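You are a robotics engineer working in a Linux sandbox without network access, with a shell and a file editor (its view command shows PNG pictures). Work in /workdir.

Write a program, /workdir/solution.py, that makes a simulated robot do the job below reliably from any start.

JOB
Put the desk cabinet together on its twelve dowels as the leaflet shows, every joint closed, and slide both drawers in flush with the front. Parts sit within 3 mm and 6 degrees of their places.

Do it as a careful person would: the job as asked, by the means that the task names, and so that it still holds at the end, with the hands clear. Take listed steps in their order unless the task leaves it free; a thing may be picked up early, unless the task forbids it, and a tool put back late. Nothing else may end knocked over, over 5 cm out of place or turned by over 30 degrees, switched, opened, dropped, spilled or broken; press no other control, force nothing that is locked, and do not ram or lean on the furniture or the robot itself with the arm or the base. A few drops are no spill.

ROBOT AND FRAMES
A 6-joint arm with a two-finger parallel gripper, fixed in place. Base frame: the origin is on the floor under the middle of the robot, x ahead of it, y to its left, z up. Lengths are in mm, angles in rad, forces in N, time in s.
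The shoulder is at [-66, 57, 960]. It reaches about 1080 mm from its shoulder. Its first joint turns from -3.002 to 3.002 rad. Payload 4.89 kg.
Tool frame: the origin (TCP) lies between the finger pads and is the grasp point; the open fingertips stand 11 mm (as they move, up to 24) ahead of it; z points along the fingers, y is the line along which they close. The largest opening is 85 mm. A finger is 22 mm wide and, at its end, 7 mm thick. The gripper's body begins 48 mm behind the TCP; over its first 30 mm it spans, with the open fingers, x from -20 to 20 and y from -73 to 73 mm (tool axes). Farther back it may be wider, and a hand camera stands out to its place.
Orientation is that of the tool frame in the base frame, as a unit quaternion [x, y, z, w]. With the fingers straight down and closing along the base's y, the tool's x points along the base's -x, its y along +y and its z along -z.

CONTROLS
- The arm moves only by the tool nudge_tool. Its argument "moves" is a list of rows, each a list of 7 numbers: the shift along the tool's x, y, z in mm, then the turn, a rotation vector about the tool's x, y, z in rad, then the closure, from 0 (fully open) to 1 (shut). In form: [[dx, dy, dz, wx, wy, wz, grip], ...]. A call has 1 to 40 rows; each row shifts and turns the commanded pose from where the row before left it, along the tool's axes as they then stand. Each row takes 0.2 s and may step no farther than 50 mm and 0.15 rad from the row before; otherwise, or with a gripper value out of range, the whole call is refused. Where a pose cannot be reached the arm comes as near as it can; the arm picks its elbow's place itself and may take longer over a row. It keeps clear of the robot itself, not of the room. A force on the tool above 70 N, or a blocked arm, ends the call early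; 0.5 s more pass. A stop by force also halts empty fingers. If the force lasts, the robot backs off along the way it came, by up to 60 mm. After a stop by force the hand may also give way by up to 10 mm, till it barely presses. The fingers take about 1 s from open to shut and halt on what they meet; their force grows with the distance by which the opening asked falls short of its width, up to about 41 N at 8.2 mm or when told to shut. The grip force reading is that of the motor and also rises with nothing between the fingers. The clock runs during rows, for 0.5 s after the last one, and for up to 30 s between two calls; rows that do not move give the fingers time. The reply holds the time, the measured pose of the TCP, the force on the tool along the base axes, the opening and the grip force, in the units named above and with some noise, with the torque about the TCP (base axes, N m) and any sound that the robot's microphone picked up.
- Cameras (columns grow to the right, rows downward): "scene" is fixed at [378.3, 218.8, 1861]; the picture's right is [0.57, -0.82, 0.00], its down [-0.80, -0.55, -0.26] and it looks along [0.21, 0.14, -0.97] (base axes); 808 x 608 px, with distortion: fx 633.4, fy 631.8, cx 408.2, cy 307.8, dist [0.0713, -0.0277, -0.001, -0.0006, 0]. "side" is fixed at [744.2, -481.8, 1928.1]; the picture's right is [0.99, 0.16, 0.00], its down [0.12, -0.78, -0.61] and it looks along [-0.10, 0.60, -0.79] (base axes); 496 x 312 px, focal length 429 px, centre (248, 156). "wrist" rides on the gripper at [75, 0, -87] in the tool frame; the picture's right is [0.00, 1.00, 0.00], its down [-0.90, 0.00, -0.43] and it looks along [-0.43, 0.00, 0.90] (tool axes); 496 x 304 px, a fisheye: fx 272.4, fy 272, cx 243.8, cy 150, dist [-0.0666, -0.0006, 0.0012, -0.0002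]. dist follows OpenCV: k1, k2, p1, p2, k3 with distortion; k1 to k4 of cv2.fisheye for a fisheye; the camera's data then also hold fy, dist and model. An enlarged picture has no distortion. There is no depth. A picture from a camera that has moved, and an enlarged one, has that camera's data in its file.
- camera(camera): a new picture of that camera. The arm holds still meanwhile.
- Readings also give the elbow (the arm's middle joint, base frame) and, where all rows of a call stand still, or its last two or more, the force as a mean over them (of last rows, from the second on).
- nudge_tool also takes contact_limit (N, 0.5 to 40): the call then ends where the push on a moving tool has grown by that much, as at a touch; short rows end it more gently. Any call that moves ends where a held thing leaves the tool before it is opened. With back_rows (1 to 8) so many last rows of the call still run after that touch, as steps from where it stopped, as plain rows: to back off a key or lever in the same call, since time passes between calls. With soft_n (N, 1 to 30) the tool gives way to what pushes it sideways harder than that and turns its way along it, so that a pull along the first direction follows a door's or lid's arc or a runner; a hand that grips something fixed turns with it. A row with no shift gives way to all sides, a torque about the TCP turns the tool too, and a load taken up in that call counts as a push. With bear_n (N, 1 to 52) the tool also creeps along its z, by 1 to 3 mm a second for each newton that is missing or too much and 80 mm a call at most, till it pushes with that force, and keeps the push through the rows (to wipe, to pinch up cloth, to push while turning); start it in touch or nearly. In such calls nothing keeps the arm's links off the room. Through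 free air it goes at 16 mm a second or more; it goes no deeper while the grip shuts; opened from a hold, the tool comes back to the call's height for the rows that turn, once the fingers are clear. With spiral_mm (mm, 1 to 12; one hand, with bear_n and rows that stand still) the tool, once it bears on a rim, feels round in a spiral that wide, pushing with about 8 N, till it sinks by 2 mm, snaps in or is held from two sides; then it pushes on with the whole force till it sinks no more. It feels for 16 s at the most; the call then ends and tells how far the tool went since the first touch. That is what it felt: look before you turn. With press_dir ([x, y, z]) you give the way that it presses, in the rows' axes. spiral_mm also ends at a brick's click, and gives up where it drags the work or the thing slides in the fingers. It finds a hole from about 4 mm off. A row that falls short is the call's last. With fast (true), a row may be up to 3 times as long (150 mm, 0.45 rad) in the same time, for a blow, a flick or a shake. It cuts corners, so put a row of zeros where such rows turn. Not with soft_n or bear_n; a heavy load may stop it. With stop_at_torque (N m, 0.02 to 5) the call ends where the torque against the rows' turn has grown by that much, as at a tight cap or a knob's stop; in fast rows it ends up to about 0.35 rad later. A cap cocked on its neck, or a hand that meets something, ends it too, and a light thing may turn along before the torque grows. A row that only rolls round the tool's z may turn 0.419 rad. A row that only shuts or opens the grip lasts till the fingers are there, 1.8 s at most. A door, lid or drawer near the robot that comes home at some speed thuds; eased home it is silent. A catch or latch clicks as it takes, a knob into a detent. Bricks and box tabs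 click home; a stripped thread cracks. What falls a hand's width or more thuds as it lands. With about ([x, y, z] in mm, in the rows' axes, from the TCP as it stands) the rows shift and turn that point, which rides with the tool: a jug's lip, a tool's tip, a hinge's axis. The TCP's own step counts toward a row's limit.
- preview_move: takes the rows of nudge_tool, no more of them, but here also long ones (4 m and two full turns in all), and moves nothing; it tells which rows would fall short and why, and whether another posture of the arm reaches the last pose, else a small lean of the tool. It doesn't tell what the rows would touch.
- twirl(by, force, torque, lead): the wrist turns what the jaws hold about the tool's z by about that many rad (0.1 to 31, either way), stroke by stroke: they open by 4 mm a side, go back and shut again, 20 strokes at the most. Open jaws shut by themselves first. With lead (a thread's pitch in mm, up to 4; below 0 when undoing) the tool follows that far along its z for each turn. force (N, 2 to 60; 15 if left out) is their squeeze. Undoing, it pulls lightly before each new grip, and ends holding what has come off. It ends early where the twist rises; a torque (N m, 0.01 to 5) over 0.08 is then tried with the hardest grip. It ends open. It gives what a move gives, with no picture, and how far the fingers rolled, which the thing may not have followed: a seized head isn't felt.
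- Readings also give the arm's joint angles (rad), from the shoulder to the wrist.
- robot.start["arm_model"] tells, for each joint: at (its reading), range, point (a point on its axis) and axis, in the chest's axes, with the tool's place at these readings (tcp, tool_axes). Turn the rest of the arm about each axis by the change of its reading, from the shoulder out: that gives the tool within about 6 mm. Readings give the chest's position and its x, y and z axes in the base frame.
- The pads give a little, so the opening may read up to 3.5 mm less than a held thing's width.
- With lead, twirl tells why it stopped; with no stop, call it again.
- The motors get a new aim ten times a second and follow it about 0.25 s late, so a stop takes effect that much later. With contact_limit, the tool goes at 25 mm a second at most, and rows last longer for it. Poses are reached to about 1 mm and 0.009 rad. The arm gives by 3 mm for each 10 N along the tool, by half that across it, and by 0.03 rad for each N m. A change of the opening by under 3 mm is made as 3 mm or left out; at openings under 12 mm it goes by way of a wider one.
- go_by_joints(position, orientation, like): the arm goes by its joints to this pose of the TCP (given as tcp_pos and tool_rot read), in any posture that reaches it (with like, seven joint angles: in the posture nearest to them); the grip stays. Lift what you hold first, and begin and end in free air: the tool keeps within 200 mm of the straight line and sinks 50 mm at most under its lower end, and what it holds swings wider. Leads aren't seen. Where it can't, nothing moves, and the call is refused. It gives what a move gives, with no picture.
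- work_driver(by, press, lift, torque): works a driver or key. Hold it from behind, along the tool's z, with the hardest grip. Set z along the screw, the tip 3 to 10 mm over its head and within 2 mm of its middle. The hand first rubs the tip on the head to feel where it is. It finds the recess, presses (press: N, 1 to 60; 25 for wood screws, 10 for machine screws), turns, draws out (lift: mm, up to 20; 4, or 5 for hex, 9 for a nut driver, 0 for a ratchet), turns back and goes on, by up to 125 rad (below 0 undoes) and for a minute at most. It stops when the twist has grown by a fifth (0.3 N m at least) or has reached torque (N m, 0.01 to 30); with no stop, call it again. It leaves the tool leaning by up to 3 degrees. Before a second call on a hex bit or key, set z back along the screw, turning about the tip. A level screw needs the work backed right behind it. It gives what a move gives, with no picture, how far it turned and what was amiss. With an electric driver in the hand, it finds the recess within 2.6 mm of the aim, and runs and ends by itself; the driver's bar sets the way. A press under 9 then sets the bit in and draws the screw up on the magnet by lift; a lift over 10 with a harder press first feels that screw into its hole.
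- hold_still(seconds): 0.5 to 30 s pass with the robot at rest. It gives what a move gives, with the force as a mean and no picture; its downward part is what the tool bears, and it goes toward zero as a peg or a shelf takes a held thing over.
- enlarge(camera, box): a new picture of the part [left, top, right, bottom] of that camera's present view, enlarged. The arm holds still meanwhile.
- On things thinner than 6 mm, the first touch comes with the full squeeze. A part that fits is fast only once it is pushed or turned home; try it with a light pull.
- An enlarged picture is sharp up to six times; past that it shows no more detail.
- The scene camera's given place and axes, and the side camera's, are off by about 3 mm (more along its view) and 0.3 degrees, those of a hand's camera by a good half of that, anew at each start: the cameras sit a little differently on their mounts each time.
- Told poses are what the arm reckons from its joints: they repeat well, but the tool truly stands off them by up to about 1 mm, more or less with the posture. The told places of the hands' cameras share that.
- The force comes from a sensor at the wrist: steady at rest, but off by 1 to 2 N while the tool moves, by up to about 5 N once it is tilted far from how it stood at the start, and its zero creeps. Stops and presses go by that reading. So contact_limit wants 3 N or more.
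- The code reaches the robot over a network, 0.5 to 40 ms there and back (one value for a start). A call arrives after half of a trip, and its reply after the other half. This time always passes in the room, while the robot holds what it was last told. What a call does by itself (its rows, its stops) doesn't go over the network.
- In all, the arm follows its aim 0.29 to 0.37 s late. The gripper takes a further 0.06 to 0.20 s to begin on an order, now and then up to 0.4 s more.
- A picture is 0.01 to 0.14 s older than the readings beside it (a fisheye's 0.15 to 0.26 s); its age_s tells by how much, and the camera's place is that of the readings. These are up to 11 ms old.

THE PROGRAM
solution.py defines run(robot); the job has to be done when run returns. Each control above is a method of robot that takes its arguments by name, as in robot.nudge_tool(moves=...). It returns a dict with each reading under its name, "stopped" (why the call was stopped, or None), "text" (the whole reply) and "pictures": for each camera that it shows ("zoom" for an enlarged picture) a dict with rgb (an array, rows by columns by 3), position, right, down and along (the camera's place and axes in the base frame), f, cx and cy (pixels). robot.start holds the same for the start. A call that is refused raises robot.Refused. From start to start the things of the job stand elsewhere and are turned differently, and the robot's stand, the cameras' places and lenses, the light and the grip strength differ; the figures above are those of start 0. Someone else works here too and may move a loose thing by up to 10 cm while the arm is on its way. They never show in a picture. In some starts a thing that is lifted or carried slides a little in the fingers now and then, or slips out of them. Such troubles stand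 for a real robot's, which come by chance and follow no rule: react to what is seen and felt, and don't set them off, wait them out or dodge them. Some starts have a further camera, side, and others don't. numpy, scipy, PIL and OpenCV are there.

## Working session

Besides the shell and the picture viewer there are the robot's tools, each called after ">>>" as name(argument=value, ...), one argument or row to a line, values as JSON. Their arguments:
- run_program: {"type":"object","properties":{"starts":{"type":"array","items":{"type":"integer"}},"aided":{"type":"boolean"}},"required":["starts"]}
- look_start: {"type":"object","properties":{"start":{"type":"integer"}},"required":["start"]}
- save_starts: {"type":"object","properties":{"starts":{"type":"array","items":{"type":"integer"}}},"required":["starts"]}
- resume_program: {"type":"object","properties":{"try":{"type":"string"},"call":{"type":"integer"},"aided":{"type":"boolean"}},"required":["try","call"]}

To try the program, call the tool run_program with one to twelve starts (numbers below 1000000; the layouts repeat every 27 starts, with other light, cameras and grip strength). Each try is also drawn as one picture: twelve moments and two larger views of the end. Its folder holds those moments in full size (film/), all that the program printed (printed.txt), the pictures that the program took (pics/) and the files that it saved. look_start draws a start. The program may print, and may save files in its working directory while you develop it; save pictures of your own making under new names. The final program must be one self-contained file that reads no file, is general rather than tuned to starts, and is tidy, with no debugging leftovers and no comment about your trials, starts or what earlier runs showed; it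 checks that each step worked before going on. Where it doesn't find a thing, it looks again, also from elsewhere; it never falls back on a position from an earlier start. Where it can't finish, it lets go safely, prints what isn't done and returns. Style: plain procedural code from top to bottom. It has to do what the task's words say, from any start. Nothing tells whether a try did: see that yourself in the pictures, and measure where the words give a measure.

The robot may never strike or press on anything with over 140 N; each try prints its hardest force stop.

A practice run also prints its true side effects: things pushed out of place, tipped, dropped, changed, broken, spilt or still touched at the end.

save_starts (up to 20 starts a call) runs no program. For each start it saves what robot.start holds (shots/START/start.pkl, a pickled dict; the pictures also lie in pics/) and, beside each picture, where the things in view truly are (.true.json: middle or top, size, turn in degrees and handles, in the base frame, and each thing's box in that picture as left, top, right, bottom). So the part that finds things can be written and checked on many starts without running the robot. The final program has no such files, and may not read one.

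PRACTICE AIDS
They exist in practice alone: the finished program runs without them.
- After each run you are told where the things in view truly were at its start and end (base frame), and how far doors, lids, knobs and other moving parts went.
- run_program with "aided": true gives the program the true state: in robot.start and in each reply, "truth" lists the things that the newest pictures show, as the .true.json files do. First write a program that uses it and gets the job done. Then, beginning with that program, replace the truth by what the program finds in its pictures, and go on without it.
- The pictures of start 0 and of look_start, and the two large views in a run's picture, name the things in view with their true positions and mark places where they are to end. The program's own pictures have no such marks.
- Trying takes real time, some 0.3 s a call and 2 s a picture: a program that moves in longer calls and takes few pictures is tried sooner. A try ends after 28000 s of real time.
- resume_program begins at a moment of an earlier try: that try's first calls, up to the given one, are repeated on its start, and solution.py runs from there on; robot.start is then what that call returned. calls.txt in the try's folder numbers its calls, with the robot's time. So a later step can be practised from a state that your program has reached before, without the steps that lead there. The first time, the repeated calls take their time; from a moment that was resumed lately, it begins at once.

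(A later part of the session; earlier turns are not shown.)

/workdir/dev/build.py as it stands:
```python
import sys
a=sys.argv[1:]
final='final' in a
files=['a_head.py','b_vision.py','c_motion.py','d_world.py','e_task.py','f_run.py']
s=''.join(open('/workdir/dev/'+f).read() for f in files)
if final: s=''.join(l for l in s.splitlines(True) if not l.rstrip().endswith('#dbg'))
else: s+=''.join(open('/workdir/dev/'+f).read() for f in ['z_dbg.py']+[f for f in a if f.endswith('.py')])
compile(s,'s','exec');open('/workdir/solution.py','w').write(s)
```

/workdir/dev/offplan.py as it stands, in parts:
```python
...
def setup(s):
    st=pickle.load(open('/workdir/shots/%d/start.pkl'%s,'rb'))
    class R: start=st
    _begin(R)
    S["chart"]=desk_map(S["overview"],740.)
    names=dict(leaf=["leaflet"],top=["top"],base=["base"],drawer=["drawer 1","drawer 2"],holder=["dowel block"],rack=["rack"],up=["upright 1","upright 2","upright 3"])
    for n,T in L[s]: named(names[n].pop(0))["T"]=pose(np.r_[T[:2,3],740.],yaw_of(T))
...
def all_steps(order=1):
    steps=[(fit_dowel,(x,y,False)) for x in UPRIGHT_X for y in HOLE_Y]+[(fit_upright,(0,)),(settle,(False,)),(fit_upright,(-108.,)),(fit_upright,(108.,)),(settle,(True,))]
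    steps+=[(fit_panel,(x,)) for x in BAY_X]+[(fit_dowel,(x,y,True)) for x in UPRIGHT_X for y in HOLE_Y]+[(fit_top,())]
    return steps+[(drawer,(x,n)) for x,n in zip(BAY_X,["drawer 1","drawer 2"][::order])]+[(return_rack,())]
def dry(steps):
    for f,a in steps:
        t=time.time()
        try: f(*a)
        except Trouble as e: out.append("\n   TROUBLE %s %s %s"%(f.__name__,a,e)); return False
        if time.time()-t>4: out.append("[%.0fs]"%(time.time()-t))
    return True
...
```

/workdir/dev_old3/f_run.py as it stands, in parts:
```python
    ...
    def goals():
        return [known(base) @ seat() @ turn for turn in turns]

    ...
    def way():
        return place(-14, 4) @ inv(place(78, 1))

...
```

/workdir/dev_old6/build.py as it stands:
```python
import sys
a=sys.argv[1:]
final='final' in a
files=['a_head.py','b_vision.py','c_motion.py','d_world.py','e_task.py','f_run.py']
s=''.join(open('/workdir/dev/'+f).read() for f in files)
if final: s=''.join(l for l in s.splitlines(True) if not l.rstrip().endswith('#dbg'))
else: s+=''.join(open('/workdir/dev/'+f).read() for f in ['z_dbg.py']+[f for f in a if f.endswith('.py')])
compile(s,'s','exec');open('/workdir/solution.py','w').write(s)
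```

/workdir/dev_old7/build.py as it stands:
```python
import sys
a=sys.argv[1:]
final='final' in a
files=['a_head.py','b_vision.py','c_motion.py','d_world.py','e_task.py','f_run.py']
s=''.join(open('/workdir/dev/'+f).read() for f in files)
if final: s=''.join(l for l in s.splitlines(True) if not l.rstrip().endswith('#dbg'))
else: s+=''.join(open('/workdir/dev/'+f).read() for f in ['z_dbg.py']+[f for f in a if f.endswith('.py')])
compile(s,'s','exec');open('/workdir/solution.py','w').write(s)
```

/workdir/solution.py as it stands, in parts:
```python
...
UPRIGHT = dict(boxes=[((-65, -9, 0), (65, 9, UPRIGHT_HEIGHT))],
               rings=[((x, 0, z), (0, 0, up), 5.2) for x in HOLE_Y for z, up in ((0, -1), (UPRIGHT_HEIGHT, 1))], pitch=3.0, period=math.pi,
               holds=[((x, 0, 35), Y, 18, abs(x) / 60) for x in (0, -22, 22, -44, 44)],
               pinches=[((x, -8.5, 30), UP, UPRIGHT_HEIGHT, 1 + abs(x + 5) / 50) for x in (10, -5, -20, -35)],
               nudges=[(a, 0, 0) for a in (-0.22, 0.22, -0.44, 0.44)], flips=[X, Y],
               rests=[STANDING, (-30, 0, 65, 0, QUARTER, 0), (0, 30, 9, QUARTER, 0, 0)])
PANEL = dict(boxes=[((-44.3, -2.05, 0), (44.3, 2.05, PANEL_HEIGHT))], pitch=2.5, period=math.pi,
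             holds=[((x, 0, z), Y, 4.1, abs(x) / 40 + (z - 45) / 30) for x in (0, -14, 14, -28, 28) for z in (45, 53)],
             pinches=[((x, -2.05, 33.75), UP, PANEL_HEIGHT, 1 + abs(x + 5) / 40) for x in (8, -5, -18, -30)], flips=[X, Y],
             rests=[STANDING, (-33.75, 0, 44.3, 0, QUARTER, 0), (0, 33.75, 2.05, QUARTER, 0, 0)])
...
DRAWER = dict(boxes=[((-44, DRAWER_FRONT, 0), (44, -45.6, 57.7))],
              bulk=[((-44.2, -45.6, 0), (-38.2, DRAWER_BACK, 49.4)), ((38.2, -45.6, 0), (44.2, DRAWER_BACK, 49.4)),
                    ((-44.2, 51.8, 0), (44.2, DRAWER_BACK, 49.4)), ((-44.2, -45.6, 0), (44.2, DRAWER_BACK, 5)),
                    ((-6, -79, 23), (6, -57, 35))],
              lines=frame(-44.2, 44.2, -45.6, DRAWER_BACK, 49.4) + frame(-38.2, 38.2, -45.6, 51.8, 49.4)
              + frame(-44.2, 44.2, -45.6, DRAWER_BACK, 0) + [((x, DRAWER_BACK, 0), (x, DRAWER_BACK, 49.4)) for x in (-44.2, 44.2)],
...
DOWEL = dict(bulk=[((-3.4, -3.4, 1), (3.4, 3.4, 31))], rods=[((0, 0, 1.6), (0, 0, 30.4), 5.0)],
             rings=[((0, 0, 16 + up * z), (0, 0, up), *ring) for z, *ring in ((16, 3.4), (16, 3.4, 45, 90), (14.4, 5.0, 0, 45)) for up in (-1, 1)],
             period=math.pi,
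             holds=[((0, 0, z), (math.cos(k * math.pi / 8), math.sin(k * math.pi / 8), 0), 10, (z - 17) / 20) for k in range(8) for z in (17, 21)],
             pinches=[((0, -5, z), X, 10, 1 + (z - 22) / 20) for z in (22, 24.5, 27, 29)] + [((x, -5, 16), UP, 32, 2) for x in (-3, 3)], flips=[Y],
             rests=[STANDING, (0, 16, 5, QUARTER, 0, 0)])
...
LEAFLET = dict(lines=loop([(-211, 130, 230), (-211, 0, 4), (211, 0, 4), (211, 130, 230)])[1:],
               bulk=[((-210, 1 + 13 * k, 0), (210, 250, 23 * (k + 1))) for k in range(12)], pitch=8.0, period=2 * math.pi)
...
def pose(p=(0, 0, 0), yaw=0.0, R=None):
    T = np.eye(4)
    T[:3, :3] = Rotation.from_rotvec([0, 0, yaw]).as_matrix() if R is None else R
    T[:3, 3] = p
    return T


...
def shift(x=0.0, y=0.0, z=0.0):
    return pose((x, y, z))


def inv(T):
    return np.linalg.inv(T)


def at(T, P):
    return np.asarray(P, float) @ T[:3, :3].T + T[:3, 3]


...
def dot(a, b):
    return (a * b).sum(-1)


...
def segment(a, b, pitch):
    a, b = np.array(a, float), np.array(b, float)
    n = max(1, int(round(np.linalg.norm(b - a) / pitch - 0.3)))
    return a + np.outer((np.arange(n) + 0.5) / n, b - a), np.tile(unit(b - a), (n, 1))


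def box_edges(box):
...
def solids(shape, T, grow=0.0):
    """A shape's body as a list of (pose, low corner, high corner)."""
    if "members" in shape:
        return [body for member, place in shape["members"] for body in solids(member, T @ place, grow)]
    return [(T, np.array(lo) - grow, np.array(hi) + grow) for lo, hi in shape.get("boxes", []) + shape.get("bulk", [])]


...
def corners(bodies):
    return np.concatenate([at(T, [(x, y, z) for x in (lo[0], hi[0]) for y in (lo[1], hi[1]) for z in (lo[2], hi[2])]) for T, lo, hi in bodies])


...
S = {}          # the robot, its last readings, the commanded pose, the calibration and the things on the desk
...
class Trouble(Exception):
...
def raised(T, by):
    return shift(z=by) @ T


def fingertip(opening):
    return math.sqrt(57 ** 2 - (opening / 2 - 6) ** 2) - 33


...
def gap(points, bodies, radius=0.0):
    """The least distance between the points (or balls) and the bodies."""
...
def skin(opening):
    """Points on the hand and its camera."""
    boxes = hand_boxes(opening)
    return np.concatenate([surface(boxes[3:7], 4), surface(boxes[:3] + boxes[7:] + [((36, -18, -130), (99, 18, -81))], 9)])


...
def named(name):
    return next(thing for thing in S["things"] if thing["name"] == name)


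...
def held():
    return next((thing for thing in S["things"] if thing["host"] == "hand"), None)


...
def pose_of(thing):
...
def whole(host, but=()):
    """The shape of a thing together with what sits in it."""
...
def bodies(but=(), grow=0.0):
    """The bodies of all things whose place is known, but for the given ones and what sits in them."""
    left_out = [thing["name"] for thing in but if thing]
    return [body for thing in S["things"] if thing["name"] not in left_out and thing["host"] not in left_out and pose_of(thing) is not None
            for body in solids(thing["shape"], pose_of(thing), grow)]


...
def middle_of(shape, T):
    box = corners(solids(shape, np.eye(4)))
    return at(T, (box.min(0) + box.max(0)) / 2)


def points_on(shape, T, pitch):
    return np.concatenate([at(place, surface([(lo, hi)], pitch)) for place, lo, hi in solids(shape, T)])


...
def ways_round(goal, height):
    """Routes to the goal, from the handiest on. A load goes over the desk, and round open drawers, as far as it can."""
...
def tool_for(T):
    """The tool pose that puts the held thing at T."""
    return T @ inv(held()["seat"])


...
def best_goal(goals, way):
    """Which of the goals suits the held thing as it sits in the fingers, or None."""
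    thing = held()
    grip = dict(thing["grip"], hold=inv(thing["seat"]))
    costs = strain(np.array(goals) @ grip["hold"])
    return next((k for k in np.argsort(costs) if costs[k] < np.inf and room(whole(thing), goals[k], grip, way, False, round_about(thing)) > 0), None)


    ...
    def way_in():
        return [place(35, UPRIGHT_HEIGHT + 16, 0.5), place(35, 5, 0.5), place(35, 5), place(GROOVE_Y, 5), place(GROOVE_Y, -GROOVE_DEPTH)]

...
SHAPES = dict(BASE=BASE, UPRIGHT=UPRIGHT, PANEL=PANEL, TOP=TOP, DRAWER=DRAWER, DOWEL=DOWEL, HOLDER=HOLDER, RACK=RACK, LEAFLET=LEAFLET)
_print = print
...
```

View /workdir/pics/a.png

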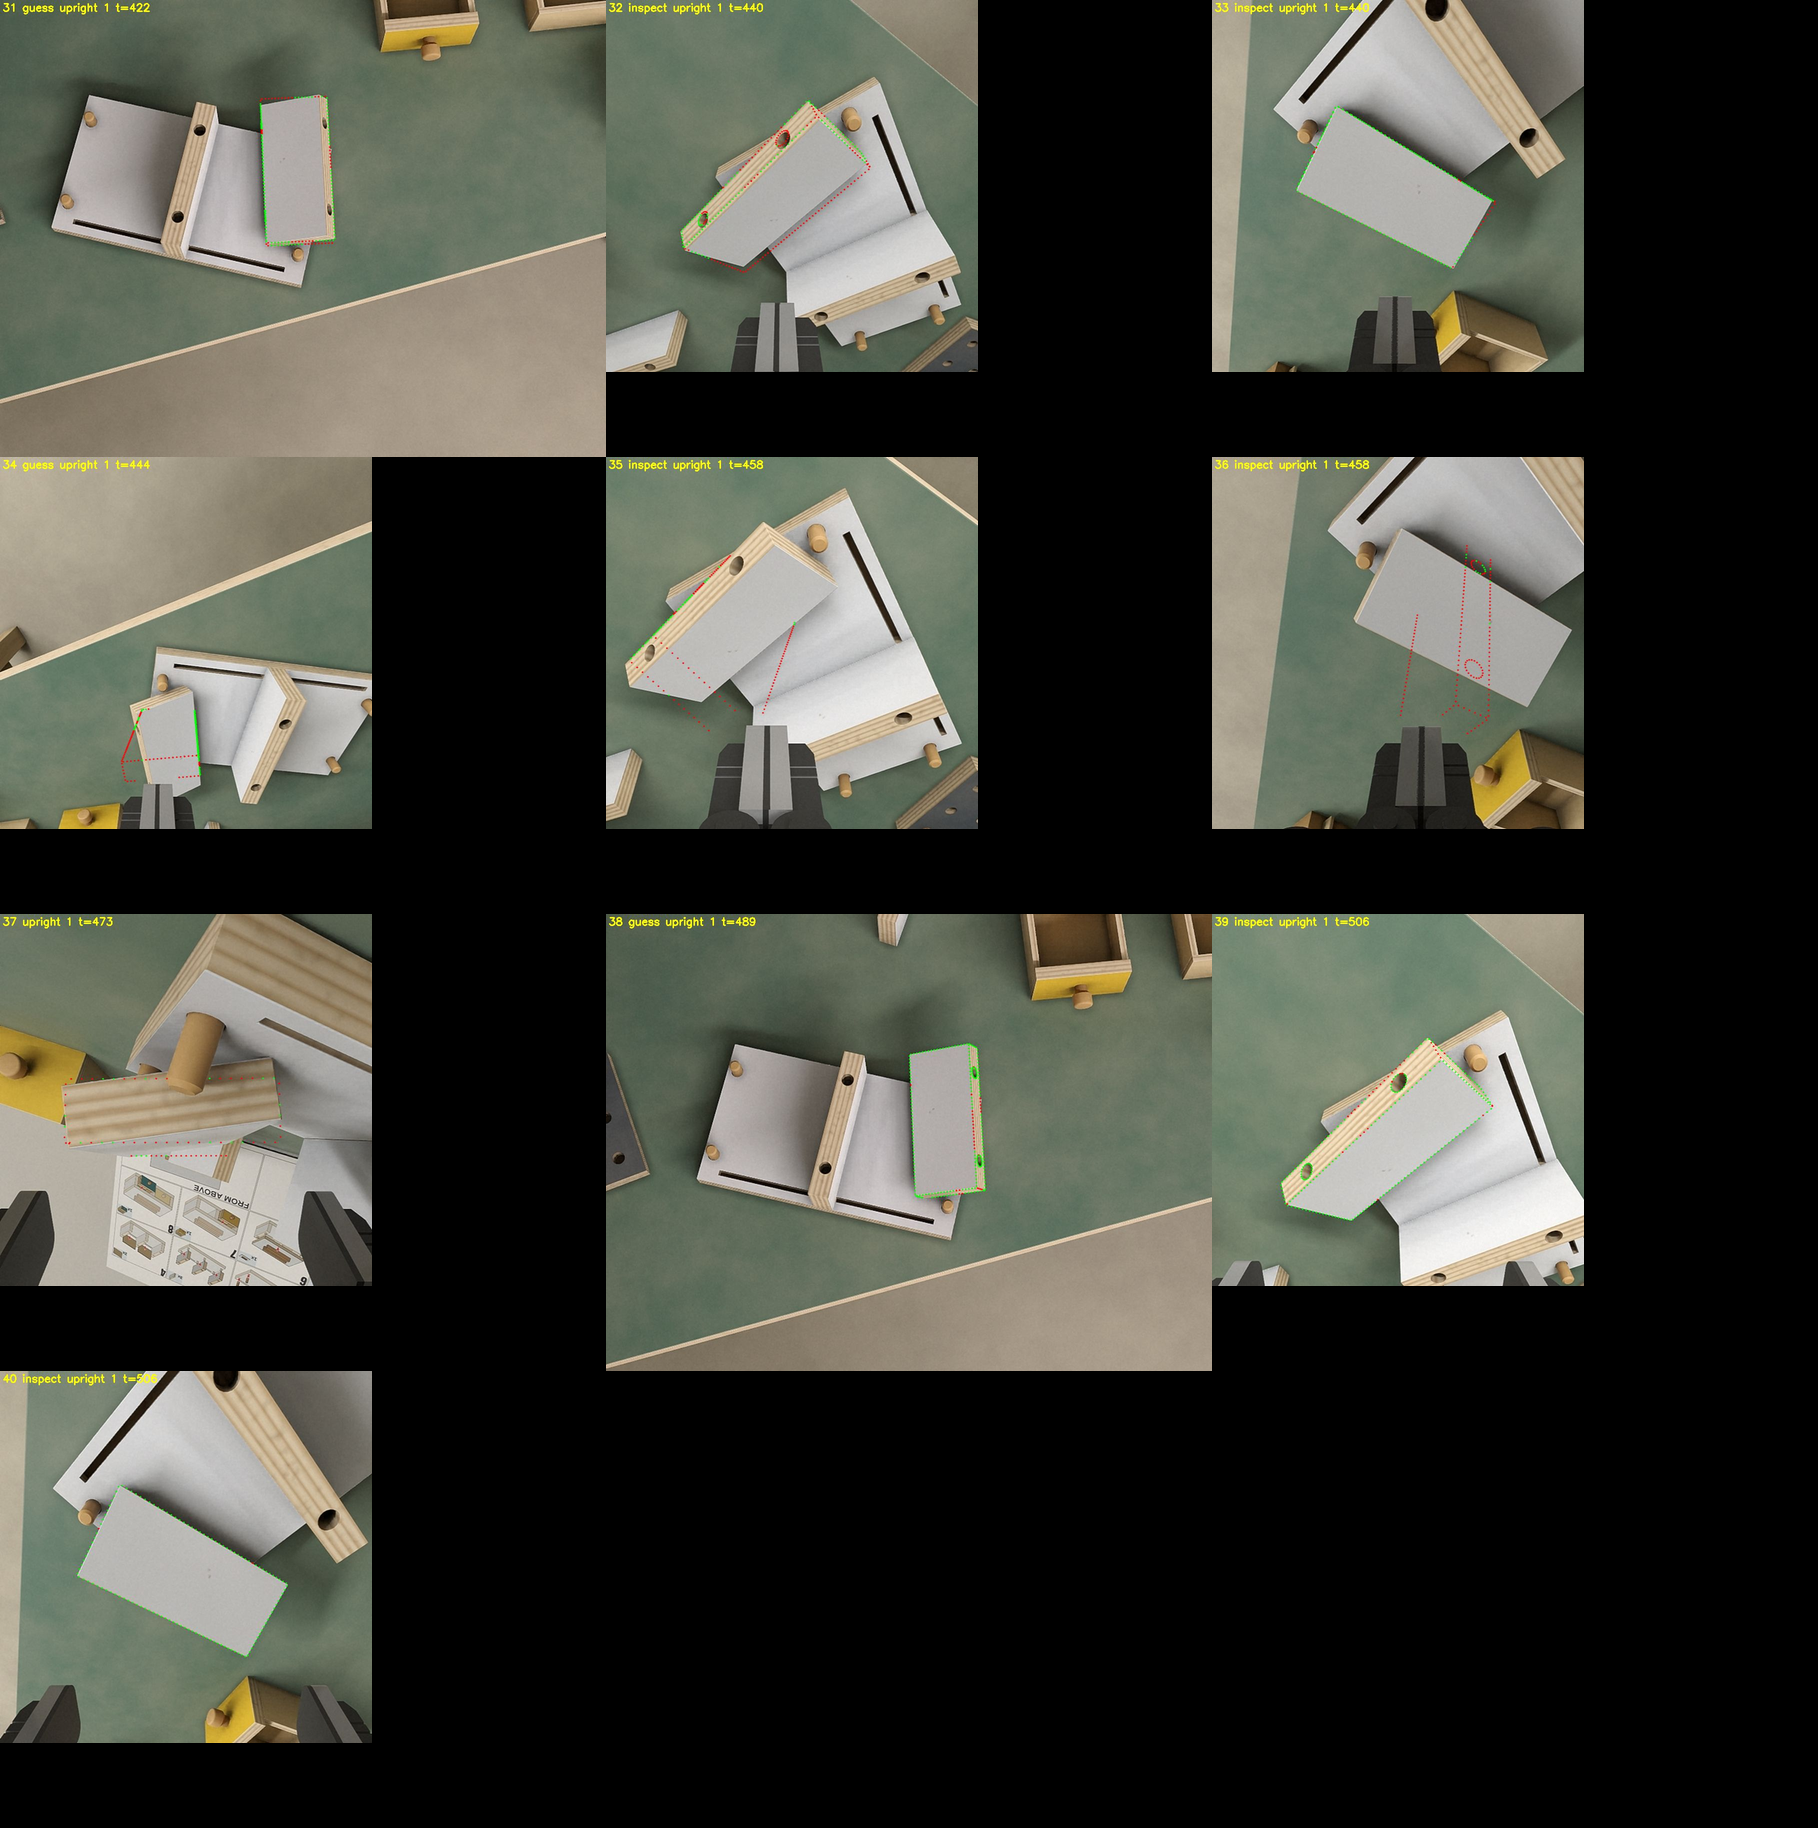

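```bash
cd /workdir; cat dev/offplan.py dev/offdrop.py; grep -E '!!!!|inspected|look up|move |pick |tip out|shove|lowered|pressed|in hand' runs/030_start34/log.txt | cut -c1-170 | awk -F'[][]' '($2>475 && $2<760) || ($2>1420 && $2<1560)'
```

```text
"""Offline dry run of the planner over the known layouts."""
import pickle, sys, time
exec(compile(open('/workdir/solution.py').read(),'/workdir/solution.py','exec'))
L=pickle.load(open('/workdir/dev/layouts.pkl','rb'))
def dbg(*a): pass
def setup(s):
    st=pickle.load(open('/workdir/shots/%d/start.pkl'%s,'rb'))
    class R: start=st
    _begin(R)
    S["chart"]=desk_map(S["overview"],740.)
    names=dict(leaf=["leaflet"],top=["top"],base=["base"],drawer=["drawer 1","drawer 2"],holder=["dowel block"],rack=["rack"],up=["upright 1","upright 2","upright 3"])
    for n,T in L[s]: named(names[n].pop(0))["T"]=pose(np.r_[T[:2,3],740.],yaw_of(T))
def survey(): pass
def lean(T): return round(math.degrees(math.pi-tilt_of(T)))
def short(thing): return thing["name"].replace("upright ","u").replace("dowel ","d").replace("back panel ","p")
def pick(thing,grip,lift=25):
    out.append("%s(%d%s r%.0f)"%(short(thing),lean(known(thing)@grip["take"]),"n"*grip["nudged"]+"p"*grip["pinch"],grip["room"]))
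    S["tool"]=known(thing)@grip["take"]; thing.update(T=pose_of(thing),host="hand",seat=inv(grip["hold"]),grip=grip); return True
def set_down(T):
    out.append("-> desk r%.0f rest%d lean %d;"%(distance(T[:3,3]),np.argmin([tilt_of(T@inv(r)) for r in rests_of(held()["shape"])]),lean(tool_for(T)))); held().update(host=None,T=T)
def put_in(host,way_in,turns,depth,force,beside=(),aside=0):
    paths=[[host["T"]@s@t for s in way_in()] for t in turns]
    k=best_goal([p[-1] for p in paths],paths[0][0]@inv(paths[0][-1]))
    if lean(tool_for(paths[k][-1]))>0: out.append("-> %s lean %d;"%(host["name"],lean(tool_for(paths[k][-1]))))
    held().update(host=host["name"],seat=way_in()[-1]@turns[k]); return True
def drive_home(thing,seat,points,force): thing["seat"][2,3]=seat[2,3]
def let_go(host,T): held().update(host=host and host["name"],T=T,seat=T)
def move(poses,*a,**k): S["tool"]=S["aim"]=poses[-1]; return True
def look(thing): pass
def travel(goal,rest=3): S["tool"]=S["aim"]=goal
def touch(goal,*a): S["tool"]=S["aim"]=goal; return False
def lose(thing,why,meant=None):
    out.append("[%s %s to r%.0f lean %d]"%(short(thing),why,distance(thing["T"][:3,3]),lean(S["tool"]))); return Trouble(why)
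_slide=slide_cabinet
def slide_cabinet(p):
    _slide(p)
    out.append("SLIDE %s %d n%d;"%(np.round(p[-1][:2,3]-p[0][:2,3]),math.degrees(yaw_of(p[-1]@inv(p[0]))),len(p)))
def settle(d):
    settle_cabinet(d)
    if not cabinet_will_do(named("base")["T"],d): out.append("NO CABINET PATH")
def drawer(bay,name):
    base=named("base"); dr=named(name)
    place=lambda depth,lift: base["T"]@shift(bay,FRONT_Y+depth-DRAWER_BACK,BASE_TOP+lift)
    for other in [t for t in S["things"] if t["shape"] is DRAWER and not t["host"] and t is not dr]:
        if gap(points_on(drawer_lane([bay]),base["T"],12),solids(DRAWER,known(other)))<8: move_thing(other)
    take(dr,[place(78,1)],place(-14,4)@inv(place(78,1))); dr.update(host="base",seat=inv(base["T"])@place(115,0))
def all_steps(order=1):
    steps=[(fit_dowel,(x,y,False)) for x in UPRIGHT_X for y in HOLE_Y]+[(fit_upright,(0,)),(settle,(False,)),(fit_upright,(-108.,)),(fit_upright,(108.,)),(settle,(True,))]
    steps+=[(fit_panel,(x,)) for x in BAY_X]+[(fit_dowel,(x,y,True)) for x in UPRIGHT_X for y in HOLE_Y]+[(fit_top,())]
    return steps+[(drawer,(x,n)) for x,n in zip(BAY_X,["drawer 1","drawer 2"][::order])]+[(return_rack,())]
def dry(steps):
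    for f,a in steps:
        t=time.time()
        try: f(*a)
        except Trouble as e: out.append("\n   TROUBLE %s %s %s"%(f.__name__,a,e)); return False
        if time.time()-t>4: out.append("[%.0fs]"%(time.time()-t))
    return True
def report(s,t0): _print(s,"%.0fs"%(time.time()-t0)," ".join(o for o in out if not (o[0]=="d" and o[1].isdigit() and "(0 r" in o)),flush=True)
if __name__=="__main__":
  for s in map(int,sys.argv[2:]):
    setup(s); out=[]; t0=time.time(); dry(all_steps(int(sys.argv[1]))); report(s,t0)
"""Offline: parts dropped at random places; does the planner find a ladder?"""
import sys
args=sys.argv[1:]; __name__="x"
exec(open('/workdir/dev/offplan.py').read())
kind=args[0]
for s in map(int,args[1:]):
    rng=np.random.default_rng(s)
    setup(s); out=[]; st=all_steps(1)
    k,shape,rest=dict(dowel=(2,DOWEL,1),updowel=(14,DOWEL,1),upright=(8,UPRIGHT,2),upend=(8,UPRIGHT,1),panel=(11,PANEL,2),drawer=(20,DRAWER,1),back=(20,DRAWER,3))[kind]
    dry(st[:k]); out=[]
    f,a=st[k]
    thing=named("drawer 1") if shape is DRAWER else part_for(dict(dowel=("dowel",0.0,-40.0,False),updowel=("dowel",-108.0,40.0,True),upright=("upright",-108.),upend=("upright",-108.),panel=("panel",-54.0))[kind],shape)
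    p=known(thing)[:3,3]
    while True:
        T=pose(np.r_[p[:2]+rng.normal(0,70,2),740],rng.uniform(0,6.3))@rests_of(shape)[rest]
        pts=points_on(shape,T,6)
        if gap(pts,bodies([thing]))>1 and read_off(S["chart"],S["chart"]["desk"],pts).all(): break
    out.append("[gap %.0f r%.0f]"%(gap(pts,bodies([thing])),distance(T[:3,3])))
    thing.update(host=None,T=T)
    t0=time.time(); dry([st[k]]); _print(kind,s,"%.0fs"%(time.time()-t0)," ".join(out),flush=True)
[477] !!!! TEST drop upright 2 at [871.1 255.6 900.8]
[485] !!!! outer upright: the upright 2 slipped in the fingers
[530]     inspected upright 2 [900.8 175.4 749.8] [  0.2 100.   -0.9] 0.82 0.82 [215, 215, 215, 215, 215, 215, 70, 70]
[538] move upright 2 from [898.2 145.5 749.3] to [912.6 112.8 805.3] [-1.  0.  0.] None
[538] pick upright 2 lean 40 room 5.1 [-8.6 12.9 30. ]  pinch
[545]   look upright 2 [1.3 0.1 0.1] -1 0.95
[559]   in hand upright 2 [-0.1 -0.2 -0.4] [ 0.3 -0.1 -1.3] 0.9
[565] pick upright 2 lean 50 room 8.0 [-15.4   0.   53.3]  
[583]   look upright 2 [-0.1 -0.3 -0. ] 0 0.94
[595]   in hand upright 2 [-0.4 -0.  -0.5] [-4.2  2.1  0.4] 0.61
[595]   in hand upright 2 [-2.8 -0.1 -0.2] [ 2.4 -0.5  0.3] 0.75
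[595]   in hand upright 2 [-3.  -0.1  3. ] [ 0.3 51.  -0.4] 0.68
[599]   lowered 18.4 [0.3 0.3]
[624]   lowered 18.4 [0.1 0.1]
[648]   lowered 12.3 [-0.4 -0.9]
[657]   in hand upright 2 [0.2 0.  0.1] [-3.4  3.4  0.6] 0.41
[657]   in hand upright 2 [-0.4 -0.   7.3] [-5.5 -3.7  0.7] 0.55
[657]   in hand upright 2 [ 2.3 -0.3  0.6] [  -8.9 -107.4    0.4] 0.77
[675]   pressed 13.65
[686]   pressed 13.65
[698]   pressed 13.55
[699] !!!! outer upright: the upright 2 stands 13.5 mm proud
[724]     inspected upright 2 [873.  340.6 802.1] [16.8  0.  98.6] 0.72 0.72 [154, 156, -6, 10, 0]
[724] pick upright 2 lean 10 room 8.0 [ 0.   0.  58.9]  
[729]   look upright 2 [ 0.4  0.2 -0.5] 0 0.95
[738]   in hand upright 2 [-0.2 -0.5  0.5] [-1.2  2.3  0.2] 0.92
[742]   lowered 17.7 [ 0.4 -0.3]
[1426] !!!! upper dowel: the dowel 2 slipped in the fingers
[1452]     inspected dowel 2 [663.  572.1 746. ] [-68.3  73.    0.4] 0.97 0.97 [83, 83, 83, 83, 83, 83, 83, 83]
[1452] pick dowel 2 lean 50 room 3.0 [ 0.  18.8 38.3]  pinch
[1477]   in hand dowel 2 [-0.  -0.2  0.2] [-0.9 -4.   0.4] 0.92
[1481]   lowered 7.6 [-0.3  0.2]
[1507]   pressed 0.5
[1508] pick dowel 4 lean 0 room 5.6 [ 0.  0. 41.]  
[1514] !!!! upper dowel: the dowel 4 is not in the dowel block
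[1537]     inspected dowel 4 [498.7 576.5 763.3] [-1.8 18.1 98.3] 0.77 0.77 [9, -8, 47, -12, -5, 47, 47, -4]
[1537] pick dowel 4 lean 10 room 4.5 [ 0.  0. 41.]  
[1553]   in hand dowel 4 [-0.  -0.3 -0.2] [ -0.6 -10.8  -0. ] 0.91
[1557]   lowered 8.7 [ 0.2 -0.1]
```

```bash
cd /workdir; which gcc g++ cc clang; python3 -c "import numba" 2>&1; python3 -c "import mujoco" 2>&1; python3 -c "import pybullet" 2>&1
cat > dev/phys.py <<'E'
"""Crude rigid-body drop (penalty contacts), for offline planner tests."""
def edge_points(boxes_, pitch):
    pts=[]
    for T,lo,hi in boxes_:
        pts.append(corners([(T,lo,hi)]))
        for a,b in box_edges((lo,hi)):
            if np.linalg.norm(b-a)>1.5*pitch: pts.append(at(T,segment(a,b,pitch)[0]))
    return np.concatenate(pts)
def pack(boxes_):
    return (np.array([T[:3,:3] for T,lo,hi in boxes_]), np.array([at(T,(lo+hi)/2) for T,lo,hi in boxes_]), np.array([(hi-lo)/2 for T,lo,hi in boxes_]))
def inside(P,packed):
    R,C,H=packed
    L=np.einsum('bji,bpj->bpi',R,P[None]-C[:,None])
    d=H[:,None]-np.abs(L)
    b,p=np.nonzero((d>0).all(2))
    if not len(b): return p,np.zeros(0),np.zeros((0,3))
    dd=d[b,p]; k=dd.argmin(1); r=np.arange(len(b))
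    return p,dd[r,k],R[b,:,k]*np.sign(L[b,p,k])[:,None]
def drop(shape,T,statics,v0=(0,0,0),w0=(0,0,0),mu=0.5):
    own=solids(shape,np.eye(4))
    if shape is DOWEL:
        own=[(pose(yaw=a),np.array([-4.6,-1.9,0]),np.array([4.6,1.9,32])) for a in np.arange(4)*math.pi/4]
    vol=np.concatenate([at(Tb,lo+(hi-lo)*np.random.default_rng(0).random((max(20,int(np.prod(hi-lo)/60)),3))) for Tb,lo,hi in own])
    com=middle_of(shape,np.eye(4)) if shape in (DOWEL,PANEL,UPRIGHT) else vol.mean(0); q=vol-com
    I=((q**2).sum(1).mean()*np.eye(3)-q.T@q/len(q)); Ii=np.linalg.inv(I)
    P0=edge_points(own,9)-com; ownp=pack([(shift(*-com)@Tb,lo,hi) for Tb,lo,hi in own]); rad=np.linalg.norm(P0,axis=1).max()
    x=at(T,com); R=T[:3,:3].copy(); v=np.array(v0,float); w=np.array(w0,float); dt=4e-4; still=0; near=None
    for it in range(9000):
        if it%25==0:
            near=[b for b in statics if gap(x[None],[b])<rad+20 or b is statics[-1]]
            packed=pack(near); E=edge_points(near[:-1],7) if len(near)>1 else np.zeros((0,3)); E=E[np.linalg.norm(E-x,axis=1)<rad+20]
        P=P0@R.T+x
        p,d,n=inside(P,packed); c=P[p]
        if len(E):
            p2,d2,n2=inside((E-x)@R,ownp); c=np.concatenate([c,E[p2]]); d=np.concatenate([d,d2]); n=np.concatenate([n,-n2@R.T])
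        F=np.array([0,0,-9810.]); M=np.zeros(3); Iw=R@Ii@R.T
        if len(d):
            r=c-x; u=v+np.cross(w,r); un=dot(u,n); ut=u-un[:,None]*n
            rn=np.cross(r,n); m=1/(1+dot(rn@Iw,rn))/len(d)
            fn=np.maximum(0,m*(5e5*np.minimum(d,1.5)-700*un)); s=np.linalg.norm(ut,axis=1)+1e-9
            rt=np.cross(r,ut/s[:,None]); mt=1/(1+dot(rt@Iw,rt))/len(d)
            ft=np.minimum(mu*fn,0.9*mt*s/dt)
            f=n*fn[:,None]-ut/s[:,None]*ft[:,None]; F=F+f.sum(0); M=np.cross(r,f).sum(0)
            if shape is DOWEL: w=w*(1-3*dt)
        v=v+F*dt; w=w+Iw@M*dt; x=x+v*dt; R=Rotation.from_rotvec(w*dt).as_matrix()@R
        still=still+1 if np.linalg.norm(v)+rad*np.linalg.norm(w)<14 and len(d) else 0
        if still>200 or x[2]<600: break
    return pose(x-R@com,R=R)
E
cat > dev/mkdrops.py <<'E'
"""Makes realistic landings: drops each kind of part somewhere along its real carry. -> dev/drops_KIND.pkl"""
import sys,copy
args=sys.argv[1:]; __name__="x"
exec(compile(open('/workdir/solution.py').read(),'/workdir/solution.py','exec')); real_ways=ways_round
exec(open('/workdir/dev/offplan.py').read())
exec(open('/workdir/dev/phys.py').read())
kind,n=args[0],int(args[1]); res=[]
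_put=put_in
def snapshot(): return dict(things=[dict(t,shape=next(k for k,v in SHAPES.items() if v is t["shape"])) for t in copy.copy(S["things"])],places=dict(S["places"]))
def landings(start,goal):
    thing=held()
    if thing["shape"] is not SHAPES[kind]: return
    load=thing; points=np.concatenate([skin(85)[::7],points_on(whole(load),load["seat"],25)])
    tops=[corners([b])[:,2].max() for b in bodies([load,named("leaflet")])]+[815]
    height=max(tops)+18+max([T[2,3]-at(T,points)[:,2].min() for T in (start,goal)]+[fingertip(0)])
    S["aim"]=start; legs=ways_round(goal,height)[0]; rows=[start]+sum(legs,[])
    statics=[b for t in S["things"] if t is not thing and t["shape"] is not LEAFLET and pose_of(t) is not None for b in (solids(t["shape"],pose_of(t),1.2 if t["shape"] is DOWEL else 0))]+[(shift(z=740),np.array([0.,-800,-80]),np.array([1500.,1300,0]))]
    for _ in range(n):
        if kind=="DOWEL" and rng.random()>0.25: continue
        u=rng.uniform(0,len(rows)-1); i=int(u); T=rows[i].copy(); T[:3,3]+=(u-i)*(rows[i+1]-rows[i])[:3,3]
        T=T@thing["seat"]; v=(rows[i+1]-rows[i])[:3,3]/0.2*rng.uniform(0,1)
        end=drop(thing["shape"],T,statics,v,rng.normal(0,1.2,3))
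        res.append(dict(start=s,step=k,name=thing["name"],T=end,state=copy.deepcopy(snapshot())))
def put_in(host,way_in,turns,depth,force,beside=(),aside=0):
    paths=[[host["T"]@s@t for s in way_in()] for t in turns]
    j=best_goal([p[-1] for p in paths],paths[0][0]@inv(paths[0][-1]))
    landings(raised(S["tool"],25),tool_for(paths[j][0]))
    return _put(host,way_in,turns,depth,force)
_take=take
def take(thing,goals,way):
    _take(thing,goals,way)
    if thing["shape"] is DRAWER and len(goals)==1: landings(raised(S["tool"],25),tool_for(way@goals[0]))
for s in map(int,args[2:]):
    rng=np.random.default_rng(s); setup(s); out=[]; t0=time.time()
    for k,st in enumerate(all_steps(1)):
        dry([st])
    _print(s,len(res),"%.0fs"%(time.time()-t0),flush=True)
    pickle.dump(res,open('/workdir/dev/drops_%s.pkl'%kind,'wb'))
E
python3 dev/build.py; cd dev; (timeout 550 python3 mkdrops.py UPRIGHT 3 $(seq 0 13) > /tmp/u.txt 2>&1 &) ; timeout 550 python3 mkdrops.py PANEL 4 $(seq 0 13); cat /tmp/u.txt
```

```text
Traceback (most recent call last):
  File "<string>", line 1, in <module>
    import numba
ModuleNotFoundError: No module named 'numba'
Traceback (most recent call last):
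  File "<string>", line 1, in <module>
    import pybullet
ModuleNotFoundError: No module named 'pybullet'
Traceback (most recent call last):
  File "/workdir/dev/mkdrops.py", line 37, in <module>
    _print(s,len(res),"%.0fs"%(time.time()-t0),flush=True)
    ~~~~~~^^^^^^^^^^^^^^^^^^^^^^^^^^^^^^^^^^^^^^^^^^^^^^^^
TypeError: print() got an unexpected keyword argument 'flush'which: no gcc in (/usr/local/sbin:/usr/local/bin:/usr/sbin:/usr/bin:/sbin:/bin)
which: no g++ in (/usr/local/sbin:/usr/local/bin:/usr/sbin:/usr/bin:/sbin:/bin)
which: no cc in (/usr/local/sbin:/usr/local/bin:/usr/sbin:/usr/bin:/sbin:/bin)
which: no clang in (/usr/local/sbin:/usr/local/bin:/usr/sbin:/usr/bin:/sbin:/bin)
Traceback (most recent call last):
  File "/workdir/dev/mkdrops.py", line 37, in <module>
    _print(s,len(res),"%.0fs"%(time.time()-t0),flush=True)
    ~~~~~~^^^^^^^^^^^^^^^^^^^^^^^^^^^^^^^^^^^^^^^^^^^^^^^^
TypeError: print() got an unexpected keyword argument 'flush'
```

```bash
cd /workdir/dev; sed -i '/real_ways=ways_round/d' mkdrops.py; (timeout 550 python3 mkdrops.py UPRIGHT 3 $(seq 0 13) > /tmp/u.txt 2>&1 &) ; timeout 550 python3 mkdrops.py PANEL 4 $(seq 0 13); cat /tmp/u.txt
```

```text
0 8 18s
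1 16 12s
2 24 9s
3 32 10s
4 40 17s
5 48 12s
6 56 15s
7 64 11s
8 72 15s
9 80 15s
10 88 15s
11 96 13s
12 104 11s
13 112 18s
0 9 16s
1 18 14s
2 27 13s
3 36 11s
4 45 17s
5 54 12s
6 63 15s
7 72 12s
8 81 15s
9 90 11s
10 99 11s
11 108 12s
12 117 11s
13 126 13s
```

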